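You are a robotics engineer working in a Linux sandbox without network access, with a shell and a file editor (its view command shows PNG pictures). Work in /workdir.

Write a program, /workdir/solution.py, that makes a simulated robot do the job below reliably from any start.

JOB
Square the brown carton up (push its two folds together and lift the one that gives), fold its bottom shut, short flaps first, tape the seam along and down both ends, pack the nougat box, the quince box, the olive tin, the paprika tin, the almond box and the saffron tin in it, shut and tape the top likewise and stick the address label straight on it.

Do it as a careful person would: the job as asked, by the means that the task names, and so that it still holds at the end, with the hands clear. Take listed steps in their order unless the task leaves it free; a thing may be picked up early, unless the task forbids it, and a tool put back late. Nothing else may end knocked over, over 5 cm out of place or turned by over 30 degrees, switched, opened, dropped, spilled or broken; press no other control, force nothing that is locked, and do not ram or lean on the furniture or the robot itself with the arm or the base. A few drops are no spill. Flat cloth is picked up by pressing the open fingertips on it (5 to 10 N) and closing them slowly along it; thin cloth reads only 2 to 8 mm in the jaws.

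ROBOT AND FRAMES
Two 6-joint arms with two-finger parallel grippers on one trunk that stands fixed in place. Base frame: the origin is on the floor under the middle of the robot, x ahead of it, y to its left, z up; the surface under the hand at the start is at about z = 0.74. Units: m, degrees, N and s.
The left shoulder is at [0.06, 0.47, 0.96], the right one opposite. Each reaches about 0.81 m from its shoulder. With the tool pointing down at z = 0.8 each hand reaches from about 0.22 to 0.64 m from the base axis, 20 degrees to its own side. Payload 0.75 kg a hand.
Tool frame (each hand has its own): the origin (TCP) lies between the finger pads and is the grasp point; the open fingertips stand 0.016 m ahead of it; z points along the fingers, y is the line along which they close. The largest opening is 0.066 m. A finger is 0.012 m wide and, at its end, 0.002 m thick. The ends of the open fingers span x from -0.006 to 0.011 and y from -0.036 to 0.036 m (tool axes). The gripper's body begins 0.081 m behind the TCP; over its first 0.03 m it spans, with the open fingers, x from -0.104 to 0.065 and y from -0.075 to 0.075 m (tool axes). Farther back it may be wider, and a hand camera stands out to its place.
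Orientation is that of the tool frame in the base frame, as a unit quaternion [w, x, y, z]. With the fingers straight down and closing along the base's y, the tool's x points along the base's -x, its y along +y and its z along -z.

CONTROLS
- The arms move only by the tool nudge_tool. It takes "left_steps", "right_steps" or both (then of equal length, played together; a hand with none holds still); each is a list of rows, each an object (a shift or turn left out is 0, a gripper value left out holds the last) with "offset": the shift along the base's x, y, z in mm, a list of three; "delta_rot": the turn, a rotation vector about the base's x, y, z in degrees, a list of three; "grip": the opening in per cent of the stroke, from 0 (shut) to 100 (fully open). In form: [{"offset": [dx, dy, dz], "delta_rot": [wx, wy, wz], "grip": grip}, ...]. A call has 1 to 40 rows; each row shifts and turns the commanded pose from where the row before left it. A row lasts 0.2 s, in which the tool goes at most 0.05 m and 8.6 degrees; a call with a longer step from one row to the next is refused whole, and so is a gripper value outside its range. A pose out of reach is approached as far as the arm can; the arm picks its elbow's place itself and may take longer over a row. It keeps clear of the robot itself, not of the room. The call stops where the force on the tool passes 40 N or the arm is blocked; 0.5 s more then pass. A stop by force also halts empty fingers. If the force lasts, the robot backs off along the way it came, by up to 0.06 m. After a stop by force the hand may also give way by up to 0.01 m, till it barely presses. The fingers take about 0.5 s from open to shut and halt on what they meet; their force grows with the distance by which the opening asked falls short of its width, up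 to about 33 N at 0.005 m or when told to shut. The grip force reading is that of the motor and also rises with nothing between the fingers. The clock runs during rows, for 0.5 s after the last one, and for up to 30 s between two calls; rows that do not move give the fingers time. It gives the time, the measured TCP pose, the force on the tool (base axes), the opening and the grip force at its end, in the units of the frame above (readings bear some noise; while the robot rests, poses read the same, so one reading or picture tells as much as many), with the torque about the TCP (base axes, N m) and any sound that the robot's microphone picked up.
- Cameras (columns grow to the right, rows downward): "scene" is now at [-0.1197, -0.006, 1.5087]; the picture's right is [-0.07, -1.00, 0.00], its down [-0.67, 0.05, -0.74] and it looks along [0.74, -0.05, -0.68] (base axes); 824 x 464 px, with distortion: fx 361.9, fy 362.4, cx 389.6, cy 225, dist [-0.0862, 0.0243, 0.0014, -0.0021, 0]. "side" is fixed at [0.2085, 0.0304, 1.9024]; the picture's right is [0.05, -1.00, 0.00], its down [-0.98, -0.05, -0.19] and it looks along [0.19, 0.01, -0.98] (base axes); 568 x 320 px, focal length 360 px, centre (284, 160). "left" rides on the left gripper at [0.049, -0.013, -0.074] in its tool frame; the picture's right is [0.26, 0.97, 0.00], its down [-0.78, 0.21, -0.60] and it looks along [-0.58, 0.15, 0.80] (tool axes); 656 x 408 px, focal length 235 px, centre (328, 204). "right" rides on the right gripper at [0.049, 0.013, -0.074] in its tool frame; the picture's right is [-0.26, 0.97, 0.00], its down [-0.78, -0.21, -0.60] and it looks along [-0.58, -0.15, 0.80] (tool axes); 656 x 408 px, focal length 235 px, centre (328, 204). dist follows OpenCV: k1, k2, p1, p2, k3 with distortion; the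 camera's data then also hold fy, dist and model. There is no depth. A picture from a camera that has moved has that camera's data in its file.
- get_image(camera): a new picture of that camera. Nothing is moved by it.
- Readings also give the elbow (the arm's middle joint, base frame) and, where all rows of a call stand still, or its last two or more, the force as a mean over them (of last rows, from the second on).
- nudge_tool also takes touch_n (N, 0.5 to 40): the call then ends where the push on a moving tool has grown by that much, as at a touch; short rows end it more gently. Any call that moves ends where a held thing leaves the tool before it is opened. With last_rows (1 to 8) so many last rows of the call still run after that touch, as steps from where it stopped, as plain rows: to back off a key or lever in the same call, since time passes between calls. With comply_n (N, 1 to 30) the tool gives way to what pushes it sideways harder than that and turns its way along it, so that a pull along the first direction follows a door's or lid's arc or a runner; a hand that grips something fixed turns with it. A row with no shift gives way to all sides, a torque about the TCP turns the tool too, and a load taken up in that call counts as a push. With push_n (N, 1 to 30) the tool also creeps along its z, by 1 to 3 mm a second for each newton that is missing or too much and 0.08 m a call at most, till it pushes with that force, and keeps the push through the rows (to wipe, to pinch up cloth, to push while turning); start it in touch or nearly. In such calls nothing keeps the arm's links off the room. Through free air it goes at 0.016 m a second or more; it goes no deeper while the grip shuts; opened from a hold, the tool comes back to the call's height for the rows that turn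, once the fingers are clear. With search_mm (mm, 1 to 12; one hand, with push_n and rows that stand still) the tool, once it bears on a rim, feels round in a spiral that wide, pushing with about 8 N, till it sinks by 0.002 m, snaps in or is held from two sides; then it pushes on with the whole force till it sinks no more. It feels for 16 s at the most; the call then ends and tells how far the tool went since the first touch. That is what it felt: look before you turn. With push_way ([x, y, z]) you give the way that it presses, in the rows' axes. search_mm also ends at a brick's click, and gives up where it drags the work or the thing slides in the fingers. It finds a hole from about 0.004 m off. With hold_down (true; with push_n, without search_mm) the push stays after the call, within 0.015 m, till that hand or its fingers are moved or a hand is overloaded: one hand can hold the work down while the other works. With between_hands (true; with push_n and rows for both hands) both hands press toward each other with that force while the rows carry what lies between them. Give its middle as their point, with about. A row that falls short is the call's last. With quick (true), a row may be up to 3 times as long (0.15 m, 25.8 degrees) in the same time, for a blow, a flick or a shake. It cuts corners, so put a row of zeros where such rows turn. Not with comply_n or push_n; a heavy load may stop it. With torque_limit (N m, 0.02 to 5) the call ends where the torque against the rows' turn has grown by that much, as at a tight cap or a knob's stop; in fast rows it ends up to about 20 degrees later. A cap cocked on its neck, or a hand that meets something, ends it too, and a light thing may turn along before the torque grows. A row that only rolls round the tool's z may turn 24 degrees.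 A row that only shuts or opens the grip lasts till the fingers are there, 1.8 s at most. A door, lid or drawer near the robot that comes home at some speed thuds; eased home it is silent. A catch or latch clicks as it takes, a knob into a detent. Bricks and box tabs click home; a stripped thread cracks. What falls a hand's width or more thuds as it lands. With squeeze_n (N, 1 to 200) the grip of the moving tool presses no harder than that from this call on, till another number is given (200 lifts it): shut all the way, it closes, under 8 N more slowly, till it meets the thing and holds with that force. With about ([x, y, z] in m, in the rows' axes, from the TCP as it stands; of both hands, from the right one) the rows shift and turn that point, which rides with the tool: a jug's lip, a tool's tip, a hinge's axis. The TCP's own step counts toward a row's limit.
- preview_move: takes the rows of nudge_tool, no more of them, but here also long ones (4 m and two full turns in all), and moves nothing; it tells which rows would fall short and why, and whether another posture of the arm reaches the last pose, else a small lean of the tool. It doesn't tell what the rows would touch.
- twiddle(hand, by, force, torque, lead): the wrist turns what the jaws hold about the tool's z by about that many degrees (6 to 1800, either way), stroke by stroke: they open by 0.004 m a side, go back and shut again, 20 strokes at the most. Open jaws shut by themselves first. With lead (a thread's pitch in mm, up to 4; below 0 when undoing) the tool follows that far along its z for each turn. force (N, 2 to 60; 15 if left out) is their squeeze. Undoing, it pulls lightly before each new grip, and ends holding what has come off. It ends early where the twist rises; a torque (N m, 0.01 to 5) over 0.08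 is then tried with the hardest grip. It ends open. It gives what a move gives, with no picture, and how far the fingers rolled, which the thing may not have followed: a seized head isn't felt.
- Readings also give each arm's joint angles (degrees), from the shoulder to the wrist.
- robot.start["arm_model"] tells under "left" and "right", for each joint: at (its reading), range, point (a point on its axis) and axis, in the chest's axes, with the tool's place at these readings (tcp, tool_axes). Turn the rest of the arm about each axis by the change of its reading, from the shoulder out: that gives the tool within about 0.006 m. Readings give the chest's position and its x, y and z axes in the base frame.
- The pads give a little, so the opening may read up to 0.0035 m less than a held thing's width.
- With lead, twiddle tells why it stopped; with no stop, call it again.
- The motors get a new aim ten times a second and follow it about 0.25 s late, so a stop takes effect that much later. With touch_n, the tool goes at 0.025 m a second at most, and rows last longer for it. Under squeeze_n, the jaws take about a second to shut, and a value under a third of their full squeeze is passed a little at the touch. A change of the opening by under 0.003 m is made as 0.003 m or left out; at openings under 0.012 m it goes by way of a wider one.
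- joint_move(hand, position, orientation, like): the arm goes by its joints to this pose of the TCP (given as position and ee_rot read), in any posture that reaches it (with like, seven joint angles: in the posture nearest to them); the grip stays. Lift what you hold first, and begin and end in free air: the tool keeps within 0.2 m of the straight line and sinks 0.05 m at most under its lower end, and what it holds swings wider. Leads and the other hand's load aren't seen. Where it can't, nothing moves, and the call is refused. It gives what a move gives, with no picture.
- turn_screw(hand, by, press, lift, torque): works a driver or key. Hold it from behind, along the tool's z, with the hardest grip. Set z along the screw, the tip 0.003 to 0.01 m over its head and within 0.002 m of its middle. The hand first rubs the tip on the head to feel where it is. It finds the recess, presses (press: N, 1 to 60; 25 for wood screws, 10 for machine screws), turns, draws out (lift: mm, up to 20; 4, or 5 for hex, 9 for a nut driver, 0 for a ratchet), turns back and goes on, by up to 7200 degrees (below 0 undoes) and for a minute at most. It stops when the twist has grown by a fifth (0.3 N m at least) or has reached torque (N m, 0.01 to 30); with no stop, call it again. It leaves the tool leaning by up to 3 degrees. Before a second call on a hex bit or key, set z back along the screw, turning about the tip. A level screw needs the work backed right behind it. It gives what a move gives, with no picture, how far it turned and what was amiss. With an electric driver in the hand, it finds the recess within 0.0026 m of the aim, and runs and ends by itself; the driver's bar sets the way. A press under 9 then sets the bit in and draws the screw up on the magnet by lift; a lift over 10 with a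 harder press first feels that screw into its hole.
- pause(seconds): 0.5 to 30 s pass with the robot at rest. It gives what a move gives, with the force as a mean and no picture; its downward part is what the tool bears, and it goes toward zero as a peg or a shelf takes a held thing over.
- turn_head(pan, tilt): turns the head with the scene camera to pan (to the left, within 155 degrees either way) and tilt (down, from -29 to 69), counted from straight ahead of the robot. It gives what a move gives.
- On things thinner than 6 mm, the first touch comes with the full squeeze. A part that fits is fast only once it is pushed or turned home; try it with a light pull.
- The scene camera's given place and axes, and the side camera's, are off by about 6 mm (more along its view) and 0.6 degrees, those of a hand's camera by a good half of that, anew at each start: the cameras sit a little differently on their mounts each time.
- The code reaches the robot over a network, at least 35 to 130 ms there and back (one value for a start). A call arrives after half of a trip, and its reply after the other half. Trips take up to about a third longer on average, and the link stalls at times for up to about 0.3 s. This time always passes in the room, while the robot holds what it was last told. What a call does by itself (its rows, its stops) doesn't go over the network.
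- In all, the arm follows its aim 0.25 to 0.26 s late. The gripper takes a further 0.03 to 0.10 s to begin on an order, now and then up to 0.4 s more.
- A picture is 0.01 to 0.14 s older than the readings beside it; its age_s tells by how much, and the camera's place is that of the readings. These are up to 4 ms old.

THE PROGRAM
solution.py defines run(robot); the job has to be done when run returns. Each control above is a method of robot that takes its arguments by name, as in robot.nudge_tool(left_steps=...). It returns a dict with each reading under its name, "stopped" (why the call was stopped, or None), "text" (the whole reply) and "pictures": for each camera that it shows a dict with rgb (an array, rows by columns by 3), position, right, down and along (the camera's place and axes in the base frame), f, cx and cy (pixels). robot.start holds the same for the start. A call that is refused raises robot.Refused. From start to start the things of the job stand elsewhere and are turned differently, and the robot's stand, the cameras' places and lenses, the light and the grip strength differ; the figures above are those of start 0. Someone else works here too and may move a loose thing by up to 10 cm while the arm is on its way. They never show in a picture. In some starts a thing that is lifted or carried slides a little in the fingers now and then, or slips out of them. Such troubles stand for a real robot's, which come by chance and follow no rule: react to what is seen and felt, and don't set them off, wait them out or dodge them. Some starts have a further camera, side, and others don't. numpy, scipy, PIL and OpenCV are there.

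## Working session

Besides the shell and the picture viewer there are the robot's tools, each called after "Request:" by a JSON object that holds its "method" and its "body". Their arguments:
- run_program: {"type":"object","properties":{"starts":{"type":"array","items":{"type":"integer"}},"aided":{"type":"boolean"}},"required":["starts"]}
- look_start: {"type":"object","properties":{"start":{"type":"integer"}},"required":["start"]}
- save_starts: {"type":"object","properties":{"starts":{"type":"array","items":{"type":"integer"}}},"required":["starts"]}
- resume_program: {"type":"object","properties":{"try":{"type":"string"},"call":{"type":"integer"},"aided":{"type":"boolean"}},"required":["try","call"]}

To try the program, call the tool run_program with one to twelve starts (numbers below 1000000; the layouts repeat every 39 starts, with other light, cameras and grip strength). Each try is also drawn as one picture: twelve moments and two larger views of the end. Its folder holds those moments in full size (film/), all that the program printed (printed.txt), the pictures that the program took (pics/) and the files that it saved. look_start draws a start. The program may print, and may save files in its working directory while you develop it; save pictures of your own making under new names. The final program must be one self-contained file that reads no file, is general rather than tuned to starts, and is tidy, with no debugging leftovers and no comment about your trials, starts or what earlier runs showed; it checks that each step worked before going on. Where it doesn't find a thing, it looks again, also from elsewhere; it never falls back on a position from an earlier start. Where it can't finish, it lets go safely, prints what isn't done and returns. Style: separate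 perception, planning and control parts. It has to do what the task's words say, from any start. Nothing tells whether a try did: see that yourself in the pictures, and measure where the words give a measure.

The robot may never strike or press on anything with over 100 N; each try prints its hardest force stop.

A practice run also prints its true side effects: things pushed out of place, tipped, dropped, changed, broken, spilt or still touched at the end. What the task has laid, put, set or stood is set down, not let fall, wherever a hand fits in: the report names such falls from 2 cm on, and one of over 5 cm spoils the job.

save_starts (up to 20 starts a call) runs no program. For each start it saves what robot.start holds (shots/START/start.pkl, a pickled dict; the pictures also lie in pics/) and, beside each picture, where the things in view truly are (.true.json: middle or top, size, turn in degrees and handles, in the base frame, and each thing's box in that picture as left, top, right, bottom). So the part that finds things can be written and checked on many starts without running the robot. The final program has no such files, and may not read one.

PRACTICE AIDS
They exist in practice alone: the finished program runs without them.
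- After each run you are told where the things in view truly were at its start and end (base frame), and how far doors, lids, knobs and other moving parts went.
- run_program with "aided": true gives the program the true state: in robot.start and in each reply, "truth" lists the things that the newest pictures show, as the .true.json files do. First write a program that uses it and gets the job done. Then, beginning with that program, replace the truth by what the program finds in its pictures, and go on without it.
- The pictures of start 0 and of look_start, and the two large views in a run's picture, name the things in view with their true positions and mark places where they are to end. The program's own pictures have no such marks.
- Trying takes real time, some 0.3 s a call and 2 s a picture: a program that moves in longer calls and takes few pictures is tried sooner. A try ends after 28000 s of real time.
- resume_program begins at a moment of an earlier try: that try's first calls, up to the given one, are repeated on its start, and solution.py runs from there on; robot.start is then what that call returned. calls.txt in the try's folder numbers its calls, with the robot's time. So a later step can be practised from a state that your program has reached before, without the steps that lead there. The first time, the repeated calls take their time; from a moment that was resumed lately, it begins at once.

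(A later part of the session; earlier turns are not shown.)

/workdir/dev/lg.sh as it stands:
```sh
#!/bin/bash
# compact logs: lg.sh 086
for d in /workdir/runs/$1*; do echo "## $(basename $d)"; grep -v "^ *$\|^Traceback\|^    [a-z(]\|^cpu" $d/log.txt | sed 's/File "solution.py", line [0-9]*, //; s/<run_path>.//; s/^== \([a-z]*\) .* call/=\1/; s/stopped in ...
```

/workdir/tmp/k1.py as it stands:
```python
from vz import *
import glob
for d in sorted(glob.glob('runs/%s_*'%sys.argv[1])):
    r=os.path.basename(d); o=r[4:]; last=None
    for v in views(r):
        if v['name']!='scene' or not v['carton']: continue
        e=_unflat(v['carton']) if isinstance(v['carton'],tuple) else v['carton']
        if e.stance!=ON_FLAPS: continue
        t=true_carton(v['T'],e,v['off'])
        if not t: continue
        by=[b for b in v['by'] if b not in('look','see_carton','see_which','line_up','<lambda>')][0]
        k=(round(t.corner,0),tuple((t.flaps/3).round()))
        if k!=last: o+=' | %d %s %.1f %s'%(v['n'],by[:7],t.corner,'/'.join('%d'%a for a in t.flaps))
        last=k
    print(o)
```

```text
truly, at the start (base frame, m): brown carton middle [0.45, 0.071, 0.742], turned -116.0 degrees; nougat box middle [0.587, 0.325, 0.762], turned -128.0 degrees; brown carton inside top [0.412, 0.089, 0.813], turned -116.0 degrees; quince box middle [0.556, 0.415, 0.767], turned -128.0 degrees; olive tin middle [0.492, 0.334, 0.765], turned -128.0 degrees; paprika tin middle [0.499, 0.473, 0.77], turned -128.0 degrees; almond box middle [0.429, 0.383, 0.768], turned -128.0 degrees; saffron tin middle [0.414, 0.467, 0.762], turned -128.0 degrees; address label middle [0.504, -0.504, 0.815], turned -96.0 degrees; brown carton back bottom flap middle [0.313, -0.019, 0.751], turned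 to 0.0 degrees (shut 90.0, open 0.0); brown carton back wall middle [0.389, -0.055, 0.751], turned to 178.0 degrees (shut 90.0, open 0.0); brown carton front bottom flap middle [0.374, 0.107, 0.742], turned to 0.0 degrees (shut 90.0, open 0.0); brown carton left bottom flap middle [0.393, 0.137, 0.748], turned to 0.0 degrees (shut 90.0, open 0.0); brown carton back top flap middle [0.464, -0.092, 0.751], turned to 0.0 degrees (shut 90.0, open 0.0); brown carton left wall middle [0.465, 0.102, 0.748], turned to 2.0 degrees (shut 90.0, open 0.0); brown carton front top flap middle [0.525, 0.034, 0.742], turned to 0.0 degrees (shut 90.0, open 0.0)
truly, at the end (base frame, m): brown carton middle [0.335, -0.039, 0.859], turned -126.0 degrees; nougat box middle [0.587, 0.325, 0.762], turned -128.0 degrees; brown carton inside top [0.393, -0.081, 0.901], turned -126.0 degrees; quince box middle [0.556, 0.415, 0.767], turned -128.0 degrees; olive tin middle [0.492, 0.334, 0.765], turned -128.0 degrees; paprika tin middle [0.499, 0.473, 0.77], turned -128.0 degrees; almond box middle [0.429, 0.383, 0.768], turned -128.0 degrees; saffron tin middle [0.414, 0.467, 0.762], turned -128.0 degrees; address label middle [0.504, -0.504, 0.815], turned -96.0 degrees; label feeder middle [0.541, -0.508, 0.777], turned -96.0 degrees; goods board middle [0.508, 0.387, 0.745], turned -128.0 degrees; brown carton right wall middle [0.328, -0.17, 0.859], turned to 87.7 degrees (shut 90.0, open 0.0); brown carton right bottom flap middle [0.35, -0.142, 0.906], turned to 85.5 degrees (shut 90.0, open 0.0); green tape gun middle [0.459, -0.314, 0.769], turned 14.0 degrees; brown carton back bottom flap middle [0.445, -0.127, 0.943], turned to 3.5 degrees (shut 90.0, open 0.0); brown carton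 right top flap middle [0.328, -0.17, 0.779], turned to -0.0 degrees (shut 90.0, open 0.0)
truly, parts that move: brown carton back bottom flap turns from 90 (shut) to 0 (open) degrees: 0 at the start, -9.2 to 10.1 on the way, 3.5 at the end; brown carton back wall turns from 90 (shut) to 0 (open) degrees: 178 at the start, 45 to 178 on the way, 92.3 at the end; brown carton front bottom flap turns from 90 (shut) to 0 (open) degrees: 0 at the start, -1.5 to 8.2 on the way, 2.7 at the end; brown carton left bottom flap turns from 90 (shut) to 0 (open) degrees: 0 at the start, 0 to 128.9 on the way, 77.1 at the end; brown carton back top flap turns from 90 (shut) to 0 (open) degrees: 0 at the start, -0.4 to 0.1 on the way, -0.4 at the end; brown carton left wall turns from 90 (shut) to 0 (open) degrees: 2 at the start, 2 to 135 on the way, 88.7 at the end; brown carton front top flap turns from 90 (shut) to 0 (open) degrees: 0 at the start, -3.6 to 1.5 on the way, -1.4 at the end; brown carton left top flap turns from 90 (shut) to 0 (open) degrees: 0 at the start, 0 to 0 on the way, 0 at the end

start 106: the program ran to its end; ended at 619 s after 313 calls; force stops 0; side effects: none; picture: runs/101_start106/film.png
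truly, at the start (base frame, m): brown carton middle [0.454, 0.007, 0.742], turned -97.0 degrees; nougat box middle [0.536, 0.252, 0.762], turned -131.0 degrees; brown carton inside top [0.412, 0.012, 0.813], turned -97.0 degrees; quince box middle [0.509, 0.344, 0.767], turned -131.0 degrees; olive tin middle [0.442, 0.265, 0.765], turned -131.0 degrees; paprika tin middle [0.455, 0.403, 0.77], turned -131.0 degrees; almond box middle [0.381, 0.317, 0.768], turned -131.0 degrees; saffron tin middle [0.37, 0.402, 0.762], turned -131.0 degrees; address label middle [0.519, -0.491, 0.815], turned -79.0 degrees; brown carton back bottom flap middle [0.354, -0.123, 0.751], turned to 0.0 degrees (shut 90.0, open 0.0); brown carton front bottom flap middle [0.37, 0.016, 0.742], turned to 0.0 degrees (shut 90.0, open 0.0); brown carton left bottom flap middle [0.378, 0.051, 0.748], turned to 0.0 degrees (shut 90.0, open 0.0); brown carton back wall middle [0.438, -0.132, 0.751], turned to 178.0 degrees (shut 90.0, open 0.0); brown carton left wall middle [0.458, 0.042, 0.748], turned to 2.0 degrees (shut 90.0, open 0.0); goods board middle [0.46, 0.317, 0.745], turned -131.0 degrees; brown carton back top flap middle [0.521, -0.142, 0.751], turned to 0.0 degrees (shut 90.0, open 0.0)
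truly, at the end (base frame, m): brown carton middle [0.342, 0.046, 0.79], turned 32.0 degrees; nougat box middle [0.43, 0.014, 0.759], turned -58.0 degrees; brown carton inside top [0.381, -0.014, 0.748], turned 32.0 degrees; quince box middle [0.402, -0.037, 0.761], turned -68.0 degrees; olive tin middle [0.318, -0.032, 0.762], turned -59.0 degrees; paprika tin middle [0.36, 0.019, 0.764], turned -58.0 degrees; almond box middle [0.381, 0.317, 0.768], turned -131.0 degrees; saffron tin middle [0.37, 0.402, 0.762], turned -131.0 degrees; address label middle [0.519, -0.491, 0.815], turned -79.0 degrees; label feeder middle [0.557, -0.484, 0.777], turned -79.0 degrees; goods board middle [0.46, 0.317, 0.745], turned -131.0 degrees; green tape gun middle [0.463, -0.309, 0.769], turned 9.0 degrees; brown carton back top flap middle [0.438, -0.103, 0.849], turned to -72.7 degrees (shut 90.0, open 0.0); brown carton left top flap middle [0.29, -0.072, 0.87], turned to -1.4 degrees (shut 90.0, open 0.0); brown carton front top flap middle [0.324, 0.075, 0.849], turned to -71.5 degrees (shut 90.0, open 0.0)
truly, parts that move: brown carton back bottom flap turns from 90 (shut) to 0 (open) degrees: 0 at the start, -10.5 to 90.4 on the way, 90.2 at the end; brown carton front bottom flap turns from 90 (shut) to 0 (open) degrees: 0 at the start, -1.6 to 90.4 on the way, 90.2 at the end; brown carton left bottom flap turns from 90 (shut) to 0 (open) degrees: 0 at the start, 0 to 139.1 on the way, 89.9 at the end; brown carton back wall turns from 90 (shut) to 0 (open) degrees: 178 at the start, 45 to 178 on the way, 90.6 at the end; brown carton left wall turns from 90 (shut) to 0 (open) degrees: 2 at the start, 2 to 135 on the way, 89.4 at the end; brown carton back top flap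 turns from 90 (shut) to 0 (open) degrees: 0 at the start, -125.6 to 1.1 on the way, -72.7 at the end; brown carton front top flap turns from 90 (shut) to 0 (open) degrees: 0 at the start, -122.5 to 3.3 on the way, -71.5 at the end; brown carton left top flap turns from 90 (shut) to 0 (open) degrees: 0 at the start, -2.4 to 0.1 on the way, -1.4 at the end

start 107: the program ran to its end; ended at 333 s after 146 calls; force stops 0; side effects: none; picture: runs/101_start107/film.png
truly, at the start (base frame, m): brown carton middle [0.427, 0.145, 0.742], turned -120.0 degrees; nougat box middle [0.623, 0.414, 0.762], turned -105.0 degrees; brown carton inside top [0.391, 0.166, 0.813], turned -120.0 degrees; quince box middle [0.559, 0.485, 0.767], turned -105.0 degrees; olive tin middle [0.532, 0.385, 0.765], turned -105.0 degrees; paprika tin middle [0.484, 0.515, 0.77], turned -105.0 degrees; almond box middle [0.455, 0.405, 0.768], turned -105.0 degrees; saffron tin middle [0.407, 0.477, 0.762], turned -105.0 degrees; address label middle [0.448, -0.465, 0.815], turned -58.0 degrees; brown carton back bottom flap middle [0.285, 0.065, 0.751], turned to 0.0 degrees (shut 90.0, open 0.0); brown carton back wall middle [0.358, 0.023, 0.751], turned to 178.0 degrees (shut 90.0, open 0.0); brown carton back top flap middle [0.431, -0.018, 0.751], turned to 0.0 degrees (shut 90.0, open 0.0); brown carton front bottom flap middle [0.354, 0.186, 0.742], turned to 0.0 degrees (shut 90.0, open 0.0); brown carton left bottom flap middle [0.375, 0.215, 0.748], turned to 0.0 degrees (shut 90.0, open 0.0); brown carton left wall middle [0.445, 0.175, 0.748], turned to 2.0 degrees (shut 90.0, open 0.0); brown carton front top flap middle [0.5, 0.103, 0.742], turned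 to 0.0 degrees (shut 90.0, open 0.0)
truly, at the end (base frame, m): brown carton middle [0.305, -0.014, 0.859], turned -144.0 degrees; nougat box middle [0.623, 0.414, 0.762], turned -105.0 degrees; brown carton inside top [0.348, -0.072, 0.901], turned -144.0 degrees; quince box middle [0.559, 0.485, 0.767], turned -105.0 degrees; olive tin middle [0.532, 0.385, 0.765], turned -105.0 degrees; paprika tin middle [0.484, 0.515, 0.77], turned -105.0 degrees; almond box middle [0.455, 0.405, 0.768], turned -105.0 degrees; saffron tin middle [0.407, 0.477, 0.762], turned -105.0 degrees; address label middle [0.448, -0.465, 0.815], turned -58.0 degrees; label feeder middle [0.48, -0.445, 0.777], turned -58.0 degrees; goods board middle [0.526, 0.44, 0.745], turned -105.0 degrees; brown carton back bottom flap middle [0.395, -0.126, 0.943], turned to 0.4 degrees (shut 90.0, open 0.0); green tape gun middle [0.43, -0.269, 0.769], turned -3.0 degrees; brown carton right bottom flap middle [0.292, -0.111, 0.904], turned to 88.5 degrees (shut 90.0, open 0.0); brown carton right wall middle [0.264, -0.134, 0.859], turned to 92.3 degrees (shut 90.0, open 0.0); brown carton back wall middle [0.395, -0.126, 0.859], turned to 87.7 degrees (shut 90.0, open 0.0)
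truly, parts that move: brown carton back bottom flap turns from 90 (shut) to 0 (open) degrees: 0 at the start, -9.7 to 6 on the way, 0.4 at the end; brown carton back wall turns from 90 (shut) to 0 (open) degrees: 178 at the start, 45 to 178 on the way, 87.7 at the end; brown carton back top flap turns from 90 (shut) to 0 (open) degrees: 0 at the start, 0 to 0.1 on the way, 0.1 at the end; brown carton front bottom flap turns from 90 (shut) to 0 (open) degrees: 0 at the start, -1.1 to 90.4 on the way, 50.3 at the end; brown carton left bottom flap turns from 90 (shut) to 0 (open) degrees: 0 at the start, 0 to 129.8 on the way, 84.8 at the end; brown carton left wall turns from 90 (shut) to 0 (open) degrees: 2 at the start, 2 to 135 on the way, 92.3 at the end; brown carton front top flap turns from 90 (shut) to 0 (open) degrees: 0 at the start, 0 to 1.4 on the way, 1 at the end; brown carton left top flap turns from 90 (shut) to 0 (open) degrees: 0 at the start, 0 to 0 on the way, -0 at the end

start 108: the program ran to its end; ended at 993 s after 489 calls; force stops 0; side effects: none; picture: runs/101_start108/film.png
truly, at the start (base frame, m): brown carton middle [0.424, 0.042, 0.742], turned -87.0 degrees; nougat box middle [0.422, 0.376, 0.762], turned 100.0 degrees; brown carton inside top [0.382, 0.04, 0.813], turned -87.0 degrees; quince box middle [0.51, 0.339, 0.767], turned 100.0 degrees; olive tin middle [0.491, 0.442, 0.765], turned 100.0 degrees; paprika tin middle [0.591, 0.344, 0.77], turned 100.0 degrees; almond box middle [0.57, 0.456, 0.768], turned 100.0 degrees; saffron tin middle [0.643, 0.411, 0.762], turned 100.0 degrees; address label middle [0.529, -0.506, 0.815], turned -99.0 degrees; brown carton front bottom flap middle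 [0.34, 0.038, 0.742], turned to 0.0 degrees (shut 90.0, open 0.0); brown carton left bottom flap middle [0.342, 0.073, 0.748], turned to 0.0 degrees (shut 90.0, open 0.0); brown carton back bottom flap middle [0.347, -0.102, 0.751], turned to 0.0 degrees (shut 90.0, open 0.0); goods board middle [0.52, 0.394, 0.745], turned 100.0 degrees; brown carton left wall middle [0.422, 0.077, 0.748], turned to 2.0 degrees (shut 90.0, open 0.0); brown carton back wall middle [0.431, -0.098, 0.751], turned to 178.0 degrees (shut 90.0, open 0.0); brown carton left top flap middle [0.502, 0.081, 0.748], turned to 0.0 degrees (shut 90.0, open 0.0)
truly, at the end (base frame, m): brown carton middle [0.329, 0.032, 0.79], turned 29.0 degrees; nougat box middle [0.418, -0.009, 0.759], turned 117.0 degrees; brown carton inside top [0.364, -0.031, 0.748], turned 29.0 degrees; quince box middle [0.385, -0.058, 0.76], turned 109.0 degrees; olive tin middle [0.298, -0.039, 0.762], turned 123.0 degrees; paprika tin middle [0.346, 0.004, 0.763], turned -60.0 degrees; almond box middle [0.377, -0.056, 0.795], turned -62.0 degrees; saffron tin middle [0.348, -0.001, 0.795], turned 115.0 degrees; address label middle [0.389, -0.064, 0.84], turned -63.0 degrees; goods board middle [0.52, 0.394, 0.745], turned 100.0 degrees; label feeder middle [0.567, -0.512, 0.777], turned -99.0 degrees; green tape gun middle [0.502, -0.305, 0.769], turned 3.0 degrees
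truly, parts that move: brown carton front bottom flap turns from 90 (shut) to 0 (open) degrees: 0 at the start, -2.4 to 90.4 on the way, 90 at the end; brown carton left bottom flap turns from 90 (shut) to 0 (open) degrees: 0 at the start, 0 to 139 on the way, 89.7 at the end; brown carton back bottom flap turns from 90 (shut) to 0 (open) degrees: 0 at the start, -9.9 to 90.4 on the way, 90 at the end; brown carton left wall turns from 90 (shut) to 0 (open) degrees: 2 at the start, 2 to 135 on the way, 89.4 at the end; brown carton back wall turns from 90 (shut) to 0 (open) degrees: 178 at the start, 45 to 178 on the way, 90.6 at the end; brown carton left top flap turns from 90 (shut) to 0 (open) degrees: 0 at the start, -2.6 to 139.2 on the way, 91.1 at the end; brown carton front top flap turns from 90 (shut) to 0 (open) degrees: 0 at the start, -123.2 to 90.6 on the way, 90.4 at the end; brown carton back top flap turns from 90 (shut) to 0 (open) degrees: 0 at the start, -125.6 to 90.5 on the way, 90.3 at the end

start 109: the program ran to its end; ended at 173 s after 78 calls; force stops 0; side effects: none; picture: runs/101_start109/film.png
truly, at the start (base frame, m): brown carton middle [0.349, 0.05, 0.742], turned -96.0 degrees; nougat box middle [0.519, 0.29, 0.762], turned -114.0 degrees; brown carton inside top [0.307, 0.055, 0.813], turned -96.0 degrees; quince box middle [0.467, 0.37, 0.767], turned -114.0 degrees; olive tin middle [0.425, 0.274, 0.765], turned -114.0 degrees; paprika tin middle [0.398, 0.411, 0.77], turned -114.0 degrees; almond box middle [0.352, 0.306, 0.768], turned -114.0 degrees; saffron tin middle [0.316, 0.384, 0.762], turned -114.0 degrees; address label middle [0.436, -0.511, 0.815], turned -53.0 degrees; goods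 board middle [0.428, 0.33, 0.745], turned -114.0 degrees; brown carton back bottom flap middle [0.25, -0.08, 0.751], turned to 0.0 degrees (shut 90.0, open 0.0); brown carton front bottom flap middle [0.265, 0.059, 0.742], turned to 0.0 degrees (shut 90.0, open 0.0); brown carton back wall middle [0.333, -0.089, 0.751], turned to 178.0 degrees (shut 90.0, open 0.0); brown carton left bottom flap middle [0.273, 0.094, 0.748], turned to 0.0 degrees (shut 90.0, open 0.0); brown carton left wall middle [0.352, 0.085, 0.748], turned to 2.0 degrees (shut 90.0, open 0.0); brown carton back top flap middle [0.417, -0.098, 0.751], turned to 0.0 degrees (shut 90.0, open 0.0)
truly, at the end (base frame, m): brown carton middle [0.385, -0.015, 0.742], turned -100.0 degrees; nougat box middle [0.519, 0.29, 0.762], turned -114.0 degrees; brown carton inside top [0.343, -0.008, 0.813], turned -100.0 degrees; quince box middle [0.467, 0.37, 0.767], turned -114.0 degrees; olive tin middle [0.425, 0.274, 0.765], turned -114.0 degrees; paprika tin middle [0.398, 0.411, 0.77], turned -114.0 degrees; almond box middle [0.352, 0.306, 0.768], turned -114.0 degrees; saffron tin middle [0.316, 0.384, 0.762], turned -114.0 degrees; address label middle [0.436, -0.511, 0.815], turned -53.0 degrees; label feeder middle [0.466, -0.489, 0.777], turned -53.0 degrees; goods board middle [0.428, 0.33, 0.745], turned -114.0 degrees; green tape gun middle [0.449, -0.28, 0.769], turned 0.0 degrees; brown carton right wall middle [0.367, -0.119, 0.814], turned to 90.8 degrees (shut 90.0, open 0.0); brown carton right top flap middle [0.446, -0.133, 0.814], turned to -0.0 degrees (shut 90.0, open 0.0); brown carton right bottom flap middle [0.288, -0.105, 0.814], turned to -0.0 degrees (shut 90.0, open 0.0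); brown carton left bottom flap middle [0.324, 0.105, 0.814], turned to -0.0 degrees (shut 90.0, open 0.0)
truly, parts that move: brown carton back bottom flap turns from 90 (shut) to 0 (open) degrees: 0 at the start, 0 to 0.1 on the way, 0.1 at the end; brown carton front bottom flap turns from 90 (shut) to 0 (open) degrees: 0 at the start, 0 to 0.1 on the way, 0.1 at the end; brown carton back wall turns from 90 (shut) to 0 (open) degrees: 178 at the start, 45 to 178 on the way, 89.2 at the end; brown carton left bottom flap turns from 90 (shut) to 0 (open) degrees: 0 at the start, 0 to 0 on the way, -0 at the end; brown carton left wall turns from 90 (shut) to 0 (open) degrees: 2 at the start, 2 to 135 on the way, 90.8 at the end; brown carton back top flap turns from 90 (shut) to 0 (open) degrees: 0 at the start, 0 to 0.1 on the way, 0.1 at the end; brown carton front top flap turns from 90 (shut) to 0 (open) degrees: 0 at the start, 0 to 0.1 on the way, 0 at the end; brown carton left top flap turns from 90 (shut) to 0 (open) degrees: 0 at the start, 0 to 0 on the way, 0 at the end

start 110: the program ran to its end; ended at 680 s after 337 calls; force stops 0; side effects: none; picture: runs/101_start110/film.png
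truly, at the start (base frame, m): nougat box middle [0.426, 0.433, 0.762], turned 61.0 degrees; brown carton inside top [0.44, 0.078, 0.813], turned -112.0 degrees; quince box middle [0.471, 0.349, 0.767], turned 61.0 degrees; olive tin middle [0.521, 0.44, 0.765], turned 61.0 degrees; paprika tin middle [0.537, 0.302, 0.77], turned 61.0 degrees; almond box middle [0.591, 0.402, 0.768], turned 61.0 degrees; saffron tin middle [0.62, 0.321, 0.762], turned 61.0 degrees; address label middle [0.469, -0.522, 0.815], turned -60.0 degrees; brown carton back bottom flap middle [0.349, -0.036, 0.751], turned to 0.0 degrees (shut 90.0, open 0.0); brown carton back wall middle [0.427, -0.067, 0.751], turned to 178.0 degrees (shut 90.0, open 0.0); brown carton back top flap middle [0.505, -0.098, 0.751], turned to 0.0 degrees (shut 90.0, open 0.0); brown carton front bottom flap middle [0.401, 0.094, 0.742], turned to 0.0 degrees (shut 90.0, open 0.0); brown carton left bottom flap middle [0.418, 0.125, 0.748], turned to 0.0 degrees (shut 90.0, open 0.0); brown carton left wall middle [0.492, 0.095, 0.748], turned to 2.0 degrees (shut 90.0, open 0.0); brown carton front top flap middle [0.557, 0.032, 0.742], turned to 0.0 degrees (shut 90.0, open 0.0); brown carton left top flap middle [0.566, 0.066, 0.748], turned to 0.0 degrees (shut 90.0, open 0.0)
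truly, at the end (base frame, m): brown carton middle [0.342, 0.035, 0.79], turned 27.0 degrees; nougat box middle [0.427, -0.008, 0.759], turned 119.0 degrees; brown carton inside top [0.375, -0.029, 0.748], turned 27.0 degrees; quince box middle [0.385, -0.053, 0.761], turned 118.0 degrees; olive tin middle [0.514, 0.426, 0.765], turned 62.0 degrees; paprika tin middle [0.537, 0.302, 0.77], turned 61.0 degrees; almond box middle [0.591, 0.402, 0.768], turned 61.0 degrees; saffron tin middle [0.62, 0.321, 0.762], turned 61.0 degrees; address label middle [0.469, -0.522, 0.815], turned -60.0 degrees; label feeder middle [0.502, -0.503, 0.777], turned -60.0 degrees; green tape gun middle [0.457, -0.327, 0.769], turned -5.0 degrees; goods board middle [0.514, 0.385, 0.745], turned 61.0 degrees; brown carton back top flap middle [0.423, -0.123, 0.848], turned to -73.3 degrees (shut 90.0, open 0.0); brown carton left top flap middle [0.28, -0.078, 0.87], turned to 0.1 degrees (shut 90.0, open 0.0)
truly, parts that move: brown carton back bottom flap turns from 90 (shut) to 0 (open) degrees: 0 at the start, -8.4 to 90.4 on the way, 90.2 at the end; brown carton back wall turns from 90 (shut) to 0 (open) degrees: 178 at the start, 45 to 178 on the way, 89.6 at the end; brown carton back top flap turns from 90 (shut) to 0 (open) degrees: 0 at the start, -127.1 to 2.9 on the way, -73.3 at the end; brown carton front bottom flap turns from 90 (shut) to 0 (open) degrees: 0 at the start, -1.8 to 90.4 on the way, 90.3 at the end; brown carton left bottom flap turns from 90 (shut) to 0 (open) degrees: 0 at the start, 0 to 140.3 on the way, 89.9 at the end; brown carton left wall turns from 90 (shut) to 0 (open) degrees: 2 at the start, 2 to 135 on the way, 90.4 at the end; brown carton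 front top flap turns from 90 (shut) to 0 (open) degrees: 0 at the start, -121.2 to 2 on the way, -70.7 at the end; brown carton left top flap turns from 90 (shut) to 0 (open) degrees: 0 at the start, 0 to 0.1 on the way, 0.1 at the end

start 111: the program ran to its end; ended at 648 s after 323 calls; force stops 0; side effects: none; picture: runs/101_start111/film.png
truly, at the start (base frame, m): brown carton middle [0.389, 0.029, 0.742], turned -66.0 degrees; nougat box middle [0.495, 0.336, 0.762], turned -74.0 degrees; brown carton inside top [0.351, 0.012, 0.813], turned -66.0 degrees; quince box middle [0.404, 0.365, 0.767], turned -74.0 degrees; olive tin middle [0.432, 0.264, 0.765], turned -74.0 degrees; paprika tin middle [0.324, 0.353, 0.77], turned -74.0 degrees; almond box middle [0.355, 0.243, 0.768], turned -74.0 degrees; saffron tin middle [0.278, 0.281, 0.762], turned -74.0 degrees; address label middle [0.429, -0.508, 0.815], turned -92.0 degrees; goods board middle [0.399, 0.309, 0.745], turned -74.0 degrees; brown carton left bottom flap middle [0.302, 0.029, 0.748], turned to 0.0 degrees (shut 90.0, open 0.0); brown carton front bottom flap middle [0.313, -0.005, 0.742], turned to 0.0 degrees (shut 90.0, open 0.0); brown carton back bottom flap middle [0.369, -0.133, 0.751], turned to 0.0 degrees (shut 90.0, open 0.0); brown carton left wall middle [0.375, 0.061, 0.748], turned to 2.0 degrees (shut 90.0, open 0.0); brown carton back wall middle [0.446, -0.098, 0.751], turned to 178.0 degrees (shut 90.0, open 0.0); brown carton left top flap middle [0.448, 0.094, 0.748], turned to 0.0 degrees (shut 90.0, open 0.0)
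truly, at the end (base frame, m): brown carton middle [0.334, 0.034, 0.79], turned 27.0 degrees; nougat box middle [0.421, -0.006, 0.759], turned -64.0 degrees; brown carton inside top [0.366, -0.03, 0.748], turned 27.0 degrees; quince box middle [0.387, -0.054, 0.761], turned 107.0 degrees; olive tin middle [0.304, -0.037, 0.762], turned 116.0 degrees; paprika tin middle [0.354, 0.001, 0.764], turned -64.0 degrees; almond box middle [0.355, 0.243, 0.768], turned -74.0 degrees; saffron tin middle [0.278, 0.281, 0.762], turned -74.0 degrees; address label middle [0.429, -0.508, 0.815], turned -92.0 degrees; label feeder middle [0.467, -0.509, 0.777], turned -92.0 degrees; green tape gun middle [0.414, -0.323, 0.769], turned 6.0 degrees; goods board middle [0.399, 0.309, 0.745], turned -74.0 degrees; brown carton back top flap middle [0.418, -0.122, 0.849], turned to -71.7 degrees (shut 90.0, open 0.0); brown carton left top flap middle [0.272, -0.077, 0.87], turned to -1.5 degrees (shut 90.0, open 0.0)
truly, parts that move: brown carton left bottom flap turns from 90 (shut) to 0 (open) degrees: 0 at the start, 0 to 139.9 on the way, 89.9 at the end; brown carton front bottom flap turns from 90 (shut) to 0 (open) degrees: 0 at the start, -1.7 to 90.3 on the way, 90.2 at the end; brown carton back bottom flap turns from 90 (shut) to 0 (open) degrees: 0 at the start, -8.3 to 90.3 on the way, 90.2 at the end; brown carton left wall turns from 90 (shut) to 0 (open) degrees: 2 at the start, 2 to 135 on the way, 88.1 at the end; brown carton back wall turns from 90 (shut) to 0 (open) degrees: 178 at the start, 45 to 178 on the way, 91.9 at the end; brown carton left top flap turns from 90 (shut) to 0 (open) degrees: 0 at the start, -2.3 to 0 on the way, -1.5 at the end; brown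 carton front top flap turns from 90 (shut) to 0 (open) degrees: 0 at the start, -122.3 to 1.4 on the way, -71.5 at the end; brown carton back top flap turns from 90 (shut) to 0 (open) degrees: 0 at the start, -125.1 to 1.5 on the way, -71.7 at the end

start 112: the program ran to its end; ended at 475 s after 216 calls; force stops 1, the hardest at 40 N; side effects: none; picture: runs/101_start112/film.png
truly, at the start (base frame, m): brown carton middle [0.412, 0.083, 0.742], turned -61.0 degrees; nougat box middle [0.474, 0.36, 0.762], turned 111.0 degrees; brown carton inside top [0.375, 0.063, 0.813], turned -61.0 degrees; quince box middle [0.567, 0.34, 0.767], turned 111.0 degrees; olive tin middle [0.53, 0.438, 0.765], turned 111.0 degrees; paprika tin middle [0.645, 0.36, 0.77], turned 111.0 degrees; almond box middle [0.605, 0.466, 0.768], turned 111.0 degrees; saffron tin middle [0.685, 0.436, 0.762], turned 111.0 degrees; address label middle [0.463, -0.442, 0.815], turned -64.0 degrees; brown carton left bottom flap middle [0.325, 0.075, 0.748], turned to 0.0 degrees (shut 90.0, open 0.0); brown carton front bottom flap middle [0.339, 0.043, 0.742], turned to 0.0 degrees (shut 90.0, open 0.0); brown carton back bottom flap middle [0.405, -0.08, 0.751], turned to 0.0 degrees (shut 90.0, open 0.0); brown carton left wall middle [0.396, 0.113, 0.748], turned to 2.0 degrees (shut 90.0, open 0.0); brown carton back wall middle [0.479, -0.04, 0.751], turned to 178.0 degrees (shut 90.0, open 0.0); brown carton left top flap middle [0.466, 0.152, 0.748], turned to 0.0 degrees (shut 90.0, open 0.0); goods board middle [0.567, 0.396, 0.745], turned 111.0 degrees
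truly, at the end (base frame, m): brown carton middle [0.326, -0.056, 0.859], turned -131.0 degrees; nougat box middle [0.474, 0.36, 0.762], turned 111.0 degrees; brown carton inside top [0.38, -0.103, 0.901], turned -131.0 degrees; quince box middle [0.567, 0.34, 0.767], turned 111.0 degrees; olive tin middle [0.53, 0.438, 0.765], turned 111.0 degrees; paprika tin middle [0.645, 0.36, 0.77], turned 111.0 degrees; almond box middle [0.605, 0.466, 0.768], turned 111.0 degrees; saffron tin middle [0.685, 0.436, 0.762], turned 111.0 degrees; address label middle [0.463, -0.442, 0.815], turned -64.0 degrees; label feeder middle [0.497, -0.425, 0.777], turned -64.0 degrees; brown carton right bottom flap middle [0.333, -0.158, 0.911], turned to 77.5 degrees (shut 90.0, open 0.0); brown carton right wall middle [0.31, -0.185, 0.859], turned to 89.2 degrees (shut 90.0, open 0.0); brown carton back bottom flap middle [0.433, -0.151, 0.943], turned to 1.4 degrees (shut 90.0, open 0.0); brown carton back wall middle [0.434, -0.152, 0.859], turned to 90.8 degrees (shut 90.0, open 0.0); goods board middle [0.567, 0.396, 0.745], turned 111.0 degrees; brown carton right top flap middle [0.31, -0.184, 0.779], turned to 0.1 degrees (shut 90.0, open 0.0)
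truly, parts that move: brown carton left bottom flap turns from 90 (shut) to 0 (open) degrees: 0 at the start, 0 to 140.8 on the way, 83.2 at the end; brown carton front bottom flap turns from 90 (shut) to 0 (open) degrees: 0 at the start, -2 to 21.5 on the way, 8.6 at the end; brown carton back bottom flap turns from 90 (shut) to 0 (open) degrees: 0 at the start, -8.2 to 4.3 on the way, 1.4 at the end; brown carton left wall turns from 90 (shut) to 0 (open) degrees: 2 at the start, 2 to 135 on the way, 89.2 at the end; brown carton back wall turns from 90 (shut) to 0 (open) degrees: 178 at the start, 45 to 178 on the way, 90.8 at the end; brown carton left top flap turns from 90 (shut) to 0 (open) degrees: 0 at the start, 0 to 0.1 on the way, 0.1 at the end; brown carton front top flap turns from 90 (shut) to 0 (open) degrees: 0 at the start, 0 to 1.4 on the way, 1.4 at the end; brown carton back top flap turns from 90 (shut) to 0 (open) degrees: 0 at the start, 0 to 0.4 on the way, 0.4 at the end

start 113: the program ran to its end; ended at 139 s after 72 calls; force stops 0; side effects: none; picture: runs/101_start113/film.png
truly, at the start (base frame, m): brown carton middle [0.365, 0.212, 0.742], turned -77.0 degrees; nougat box middle [0.397, 0.609, 0.762], turned 4.0 degrees; brown carton inside top [0.324, 0.202, 0.813], turned -77.0 degrees; quince box middle [0.351, 0.526, 0.767], turned 4.0 degrees; olive tin middle [0.454, 0.533, 0.765], turned 4.0 degrees; paprika tin middle [0.346, 0.446, 0.77], turned 4.0 degrees; almond box middle [0.46, 0.453, 0.768], turned 4.0 degrees; saffron tin middle [0.407, 0.386, 0.762], turned 4.0 degrees; address label middle [0.431, -0.337, 0.815], turned -123.0 degrees; brown carton back bottom flap middle [0.316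, 0.056, 0.751], turned to 0.0 degrees (shut 90.0, open 0.0); brown carton back wall middle [0.397, 0.076, 0.751], turned to 178.0 degrees (shut 90.0, open 0.0); brown carton front bottom flap middle [0.283, 0.192, 0.742], turned to 0.0 degrees (shut 90.0, open 0.0); green tape gun middle [0.426, -0.142, 0.769], turned -13.0 degrees; goods board middle [0.404, 0.51, 0.745], turned 4.0 degrees; brown carton back top flap middle [0.479, 0.095, 0.751], turned to 0.0 degrees (shut 90.0, open 0.0); brown carton left bottom flap middle [0.279, 0.228, 0.748], turned to 0.0 degrees (shut 90.0, open 0.0)
truly, at the end (base frame, m): nougat box middle [0.397, 0.609, 0.762], turned 4.0 degrees; brown carton inside top [0.324, 0.202, 0.813], turned -77.0 degrees; quince box middle [0.351, 0.526, 0.767], turned 4.0 degrees; olive tin middle [0.454, 0.533, 0.765], turned 4.0 degrees; paprika tin middle [0.346, 0.446, 0.77], turned 4.0 degrees; almond box middle [0.46, 0.453, 0.768], turned 4.0 degrees; saffron tin middle [0.407, 0.386, 0.762], turned 4.0 degrees; address label middle [0.431, -0.337, 0.815], turned -123.0 degrees; goods board middle [0.404, 0.51, 0.745], turned 4.0 degrees; label feeder middle [0.463, -0.358, 0.777], turned -123.0 degrees; brown carton left wall middle [0.356, 0.246, 0.748], turned to 2.0 degrees (shut 90.0, open 0.0); brown carton left top flap middle [0.434, 0.265, 0.748], turned to 0.0 degrees (shut 90.0, open 0.0); brown carton left bottom flap middle [0.279, 0.228, 0.748], turned to 0.0 degrees (shut 90.0, open 0.0); brown carton front top flap middle [0.446, 0.231, 0.742], turned to 0.0 degrees (shut 90.0, open 0.0); brown carton front bottom flap middle [0.283, 0.192, 0.742], turned to 0.0 degrees (shut 90.0, open 0.0); green tape gun middle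 [0.427, -0.176, 0.769], turned 10.0 degrees
truly, parts that move: brown carton back bottom flap turns from 90 (shut) to 0 (open) degrees: 0 at the start, 0 to 0 on the way, 0 at the end; brown carton back wall turns from 90 (shut) to 0 (open) degrees: 178 at the start, 178 to 178 on the way, 178 at the end; brown carton front bottom flap turns from 90 (shut) to 0 (open) degrees: 0 at the start, 0 to 0 on the way, 0 at the end; brown carton back top flap turns from 90 (shut) to 0 (open) degrees: 0 at the start, 0 to 0 on the way, 0 at the end; brown carton left bottom flap turns from 90 (shut) to 0 (open) degrees: 0 at the start, 0 to 0 on the way, 0 at the end; brown carton left wall turns from 90 (shut) to 0 (open) degrees: 2 at the start, 2 to 2 on the way, 2 at the end; brown carton left top flap turns from 90 (shut) to 0 (open) degrees: 0 at the start, 0 to 0 on the way, 0 at the end; brown carton front top flap turns from 90 (shut) to 0 (open) degrees: 0 at the start, 0 to 0 on the way, 0 at the end
```

```bash
cd /workdir; dev/lg.sh 101 150 | grep -v "tin 4[0-9] \|box 4[0-9] \|label 4[0-9] "
```

```text
## 101_start102
=finding 0 t0 
flat ly [444, -47] y-105 c2.0  true ly [441, -50] y-105 c2.0  zero [-1.  -0.3  0.2  1.4  0.7 -0.1] [ 0.7 -0.2  0.1 -0.3 -1.7 -0.6]
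=squaring 46 t107 
  lying 75 ly [418, -89] y-102 c92.0  d [0, -1] 0.4 0.5
=standing 75 t175 =folding 84 t197 
  line_up 102 on [393, 0] y89 c89.2 [86, 0, 86, 0] !!VISION on [386, 0] y92 c88.0 [84, 1, 84, 0]
=taping 125 t292 
  taped True lid 0.17 near 0.36 far 0.19
=turning 187 t390 =packing 218 t472 
  nougat box 242 !!VISION [20, -24, 0] -65 tilt 0
  in take_goods
  in follow
                                        {h: [push for _, push in s] for h, s in stops.items()}, **options))
  in move
  in joints_along
Failure: the left arm does not reach [0.5 0.3 0.8]

## 101_start103
=finding 0 t0 
flat ly [459, 11] y-73 c2.3  true ly [457, 13] y-72 c2.0  zero [ 1.   0.3 -0.4 -1.9 -0.9 -1. ] [-0.3 -0.2 -0.3  0.8  0.5 -1.5]
=squaring 46 t101 
  lay_ready 53 ly [375, 1] y-85 c2.0  d [-1, 0] -0.1 1.4
  lying 81 ly [366, -2] y-88 c91.6  d [-1, 0] -0.2 -0.0
=standing 81 t180 =folding 90 t202 =taping 146 t328 
  tape 206 on [343, -59] y30 c89.6 [90, 90, 90, 90] d [0, -1] -0.5 -0.1
  taped True lid 0.27 near 0.06 far 0.46
=turning 210 t433 
  bring_to 223 ? on [385, 24] y33 c89.7 [90, 90, 90, 89]
=packing 241 t523 
  in take_goods
  in follow
                                        {h: [push for _, push in s] for h, s in stops.items()}, **options))
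  in move
  in joints_along
Failure: the left arm does not reach [0.5 0.3 0.8]

## 101_start104
=finding 0 t0 
flat ly [380, -77] y-118 c1.9  true ly [382, -76] y-118 c2.0  zero [ 0.5  0.3 -0.5 -1.1  0.8  0.4] [ 0.4  0.1 -0.2 -1.4  0.8  1.2]
=squaring 45 t90 
  lying 74 ly [378, -55] y-91 c92.0  d [0, -1] -0.1 0.0
=standing 74 t158 =folding 83 t178 =taping 125 t273 
  taped True lid 0.27 near 0.14 far 0.42
=turning 185 t368 =packing 215 t447 =folding 332 t646 =taping 377 t762 
  taped True lid 0.26 near 0.06 far 0.33
=sticking 440 t860 == end call 483 t933 
## 101_start105
=finding 0 t0 
flat ly [422, 12] y-115 c1.9  true ly [419, 8] y-116 c2.0  zero [-2.4 -0.5 -0.1  3.6  2.6 -2.7] [-0.6 -0.1 -0.2  3.2 -1.7 -1.6]
=squaring 46 t93 
  lying 75 ly [418, 29] y-103 c92.0  d [0, 0] 1.1 -0.8
=standing 75 t159 =folding 84 t180 
  !132 t290 send  18 (right hand): the arm was blocked (hand on something outs  [-1.3, -2.0, -1.7] [2.6, -2.2, -0.3]
  shut_long_flaps 141 on [385, -87] y54 c87.7 [77, 3, 94, 4] !!VISION on [445, -122] y56 c93.3 [90, 90, 90, 90]
  shut_long_flaps 145 on [394, -79] y54 c87.7 [90, 40, 86, 4] !!VISION on [392, -79] y54 c89.0 [90, 2, 89, 4]
  in bring_to
  in shift
  in line_up
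  in approach
Failure: the left hand has no room to work

## 101_start106
=finding 0 t0 
flat ly [446, -60] y-96 c2.3  true ly [446, -63] y-97 c2.0  zero [-0.9 -0.1 -0.   1.1  1.7 -1.7] [ 0.1 -0.1 -0.3  1.1 -0.3 -0.9]
=squaring 46 t100 
  lying 75 ly [408, -43] y-99 c92.0  d [-1, -1] 0.1 0.4
=standing 75 t168 =folding 84 t189 =taping 125 t282 
  taped True lid 0.23 near 0.06 far 0.23
=turning 191 t381 =packing 222 t461 
  in take_goods
  in follow
                                        {h: [push for _, push in s] for h, s in stops.items()}, **options))
  in move
  in joints_along
Failure: the left arm does not reach [0.4 0.3 0.8]

## 101_start107
=finding 0 t0 
flat ly [383, 89] y-119 c1.9  true ly [393, 84] y-120 c2.0  zero [-1.  -0.4  0.4  0.5  4.1 -4.9] [ 0.3 -0.3  0.2  1.1  0.8 -4.4]
=squaring 45 t99 
  lying 72 ly [374, 32] y-104 c92.0  d [2, 0] 0.5 0.3
=standing 72 t166 =folding 81 t188 
  !131 t302 send  18 (right hand): the arm was blocked (hand on something outs  [-1.5, -0.3, -0.8] [1.0, -3.1, -1.5]
  shut_long_flaps 138 on [346, -63] y39 c92.4 [91, 90, 93, 0] !!VISION on [354, -71] y40 c91.9 [90, 90, 90, 90]
  shut_long_flaps 142 on [341, -65] y37 c92.3 [90, 40, 88, 0] d [3, -1] 0.4 0.1
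  in bring_to
  in shift
  in line_up
  in approach
Failure: the left hand has no room to work

## 101_start108
=finding 0 t0 
flat ly [432, -25] y-87 c2.0  true ly [427, -28] y-87 c2.0  zero [-0.4 -0.  -0.1 -0.   0.1 -0.6] [-1.  -0.2 -0.3  3.2 -0.6  0.5]
=squaring 46 t97 
  lying 75 ly [423, -16] y-90 c90.4  d [-2, -1] 0.2 -0.3
=standing 75 t165 =folding 84 t186 =taping 141 t314 
   gun 174 al 130 sd 0 up -24 p 37 roll -2 yaw 0 | true al 123 sd -6 up -22 p 35 roll 2 yaw -3 shift [1, 0, 1] turn [1. 2. 3.] w22.4 
  taped True lid 0.27 near 0.05 far 0.35
=turning 207 t415 =packing 235 t495 =folding 349 t703 =taping 389 t818 
   gun 419 al 30 sd -4 up 12 p 54 roll 3 yaw -3 | true al 40 sd 0 up 12 p 57 roll 1 yaw -0 shift [2, 0, 3] turn [ 1. -0.  3.] w22.4 
  taped True lid 0.25 near 0.18 far 0.22
=sticking 448 t920 == end call 489 t992 
## 101_start109
=finding 0 t0 
flat ly [337, -21] y-96 c1.9  true ly [341, -19] y-96 c2.0  zero [ 1.2 -0.   0.  -2.1 -0.  -0.6] [-0.2 -0.2  0.2 -0.5  1.7 -0.3]
=squaring 46 t101 
  lying 74 ly [382, -15] y-100 c90.8  !!VISION ly [382, -7] y-100 c83.7 
  in square_up
  in take_folds
  in line_up
  in approach
Failure: the left hand has no room to work

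## 101_start110
=finding 0 t0 
flat ly [450, -1] y-112 c1.9  true ly [453, -2] y-112 c2.0  zero [ 1.5  0.3 -0.3 -4.1  0.9 -0.7] [ 0.2 -0.2  0.1  0.2  0.4 -0.7]
=squaring 48 t97 
  lying 76 ? ly [386, 14] y-83 c2.0 
=standing 98 t222 =folding 107 t243 =taping 166 t368 
  taped True lid 0.25 near 0.09 far 0.18
=turning 234 t471 =packing 265 t550 
  !323 t648 send  5 (left hand): the held thing left the tool; the commanded p  [-0.7, -0.2, -1.6] [0.5, -0.5, 0.4]
  !324 t649 send  1 (left hand): the held thing left the tool; the commanded p  [-2.4, 0.4, 0.3] [0.3, 0.8, 0.4]
  olive tin 327 !!VISION [5, 8, 0] -2 tilt 0
  in take_goods
  in follow
                                        {h: [push for _, push in s] for h, s in stops.items()}, **options))
  in move
  in joints_along
Failure: the left arm does not reach [0.5 0.4 0.8]

## 101_start111
=finding 0 t0 
flat ly [425, -30] y-65 c1.8  true ly [418, -35] y-66 c2.0  zero [-1.8 -0.2 -0.2  2.9  0.9  1.1] [ 0.9 -0.1  0.  -0.7 -3.2  1.1]
=squaring 46 t99 
  lay_ready 53 ly [414, -25] y-73 c2.0  d [-1, -1] 0.1 0.0
  lying 89 ly [402, -22] y-78 c92.0  d [1, -2] 0.4 -0.1
=standing 89 t181 =folding 98 t203 =taping 141 t300 
  taped True lid 0.28 near 0.14 far 0.33
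=turning 208 t402 =packing 239 t483 
  quince box 271 !!VISION [-7, -2, 0] 0 tilt 0
  paprika tin 305 !!VISION [-8, -3, 0] 1 tilt 0
  in take_goods
  in follow
                                        {h: [push for _, push in s] for h, s in stops.items()}, **options))
  in move
  in joints_along
Failure: the left arm does not reach [0.4 0.2 0.9]

## 101_start112
=finding 0 t0 
flat ly [449, 25] y-61 c1.8  true ly [446, 22] y-62 c2.0  zero [ 0.7 -0.1  0.6 -3.4 -0.7  2.5] [ 1.8  0.5 -0.9 -3.7 -0.8  0.1]
=squaring 46 t102 
  lay_ready 53 ly [440, 32] y-94 c2.0  d [0, 0] 0.0 0.9
  lying 82 ly [433, 81] y-100 c2.0  d [0, 0] 0.2 -0.2
  lying 111 ly [423, 42] y-100 c92.0  d [-1, 0] -0.0 -0.6
=standing 111 t247 =folding 120 t268 
  !202 t444 send  18 (right hand): the arm was blocked (hand on something outs  [-1.4, -2.5, -1.3] [4.0, -2.3, -0.6]
  !206 t452 send  15 (left hand): the force on the tool passed its limit at 40  [-1.6, 3.7, 1.6] [-0.2, -2.0, -0.3]
  shut_long_flaps 208 on [383, -100] y49 c89.4 [83, 10, 78, 1] !!VISION on [389, -145] y-35 c86.5 [90, 90, 90, 90]
  shut_long_flaps 212 on [383, -100] y49 c89.2 [90, 40, 78, 1] !!VISION on [389, -144] y-36 c84.9 [90, 26, 91, 22]
  in bring_to
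  in clasp
                           both((False, True)))
  in line_up
  in approach
Failure: the left hand has no room to work

## 101_start113
=finding 0 t0 
flat ly [379, 147] y-77 c2.3  true ly [381, 144] y-77 c2.0  zero [ 0.6  0.  -0.1 -2.3  1.1 -1.7] [-1.1 -0.5 -0.3  4.1  1.  -1.4]
=squaring 67 t129 
  in square_up
  in lay_ready
  in line_up
  in approach
Failure: the right hand has no room to work
```

```bash
cd /workdir && export PYTHONPATH=dev:tmp:$PYTHONPATH OMP_NUM_THREADS=1 && python3 tmp/k1.py 101 2>&1 | cut -c1-700 | sed 's/ | [0-9]* \(bring_t\|clasp\|turn_ov\|see_gun\|tape\|pin\|is_tape\)[^|]*90\/90 */ /g'; grep "!" runs/101_start1{05,07,12}/log.txt | grep blocked | cut -c1-250
```

```text
start102 | 84 stand_u 89.6 0/-1/0/0 | 99 fold_sh 89.2 85/0/85/0 | 110 bring_t 88.5 83/0/85/0 | 113 fold_lo 88.5 85/0/85/0 | 125 shut_lo 87.2 90/90/90/90 | 217 turn_ov 92.8 90/89/0/0
start103 | 90 stand_u 88.5 0/0/0/0 | 106 true_up 90.8 0/1/0/0 | 120 fold_sh 90.6 84/2/85/-1 | 121 fold_sh 90.6 84/2/85/-1 | 123 shift 90.6 85/0/84/0 | 131 bring_t 90.3 87/-2/84/0 | 134 fold_lo 90.3 84/-1/84/0 | 146 shut_lo 89.6 90/90/90/90
start104 | 83 stand_u 89.6 0/-1/0/0 | 86 fold_sh 89.6 0/0/0/0 | 98 fold_sh 89.3 86/0/83/0 | 101 shift 89.3 83/0/86/0 | 125 shut_lo 89.9 91/90/90/90 | 214 turn_ov 90.1 90/88/0/0
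start105 | 84 stand_u 87.5 0/0/0/0 | 100 true_up 91.0 0/1/0/0 | 103 fold_sh 91.0 0/0/0/0 | 115 fold_sh 90.0 85/3/77/0 | 116 fold_sh 90.0 85/3/77/-1 | 118 shift 90.0 77/0/85/0 | 126 bring_t 89.8 80/-2/85/0 | 129 fold_lo 89.8 77/-1/85/0 | 141 shut_lo 87.7 77/2/94/3 | 145 shut_lo 87.7 90/40/85/3
start106 | 84 stand_u 89.1 0/-1/0/0 | 99 fold_sh 88.8 84/1/84/0 | 102 shift 88.8 84/0/84/0 | 110 bring_t 88.8 86/-2/84/0 | 113 fold_lo 88.8 83/-1/84/0 | 125 shut_lo 89.4 90/90/90/90 | 221 turn_ov 90.6 90/88/0/0
start107 | 81 stand_u 88.0 0/-1/0/0 | 97 true_up 91.4 0/0/0/1 | 112 fold_sh 90.4 84/1/78/2 | 113 fold_sh 90.4 84/1/78/1 | 115 shift 90.4 78/0/84/0 | 138 shut_lo 92.4 90/90/92/0 | 142 shut_lo 92.3 90/40/88/0
start108 | 84 stand_u 89.0 0/-1/0/0 | 100 true_up 91.9 0/0/0/-1 | 103 fold_sh 91.9 0/0/0/0 | 115 fold_sh 91.2 84/2/84/-2 | 118 shift 91.2 84/0/84/0 | 126 bring_t 89.9 87/-3/84/0 | 129 fold_lo 89.9 83/-1/84/0 | 141 shut_lo 89.2 90/90/90/90 | 234 turn_ov 90.8 90/89/0/0
start109
start110 | 107 stand_u 86.7 0/0/0/0 | 123 true_up 91.9 0/1/0/-1 | 138 fold_sh 91.1 86/2/84/-1 | 141 shift 91.1 84/0/86/0 | 149 bring_t 90.2 88/-2/86/0 | 152 fold_lo 90.2 84/-1/86/0 | 166 shut_lo 90.4 90/90/90/90 | 264 turn_ov 89.6 90/88/0/0
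start111 | 98 stand_u 89.5 0/-1/0/0 | 113 fold_sh 89.2 84/0/84/0 | 124 bring_t 88.8 87/-2/84/0 | 127 fold_lo 88.8 84/-1/84/0 | 141 shut_lo 88.1 90/90/90/90 | 238 turn_ov 91.9 90/88/0/0
start112 | 120 stand_u 86.5 0/-1/0/0 | 136 true_up 93.8 0/0/0/-1 | 141 true_up 93.8 0/0/0/0 | 152 true_up 85.7 0/2/0/-1 | 157 true_up 85.7 0/0/0/0 | 168 true_up 89.5 0/3/0/-1 | 171 fold_sh 89.5 0/0/0/0 | 183 fold_sh 89.3 77/4/83/-1 | 186 shift 89.3 83/0/77/0 | 194 bring_t 89.1 87/-3/77/0 | 197 fold_lo 89.1 83/-1/77/0 | 208 shut_lo 89.4 83/10/77/1 | 212 shut_lo 89.2 90/40/77/1
start113
runs/101_start105/log.txt:  !132 t290 send stopped in row 18 (right hand): the arm was blocked (hand on something outs  [-1.3, -2.0, -1.7] [2.6, -2.2, -0.3]
runs/101_start107/log.txt:  !131 t302 send stopped in row 18 (right hand): the arm was blocked (hand on something outs  [-1.5, -0.3, -0.8] [1.0, -3.1, -1.5]
runs/101_start112/log.txt:  !202 t444 send stopped in row 18 (right hand): the arm was blocked (hand on something outs  [-1.4, -2.5, -1.3] [4.0, -2.3, -0.6]
```

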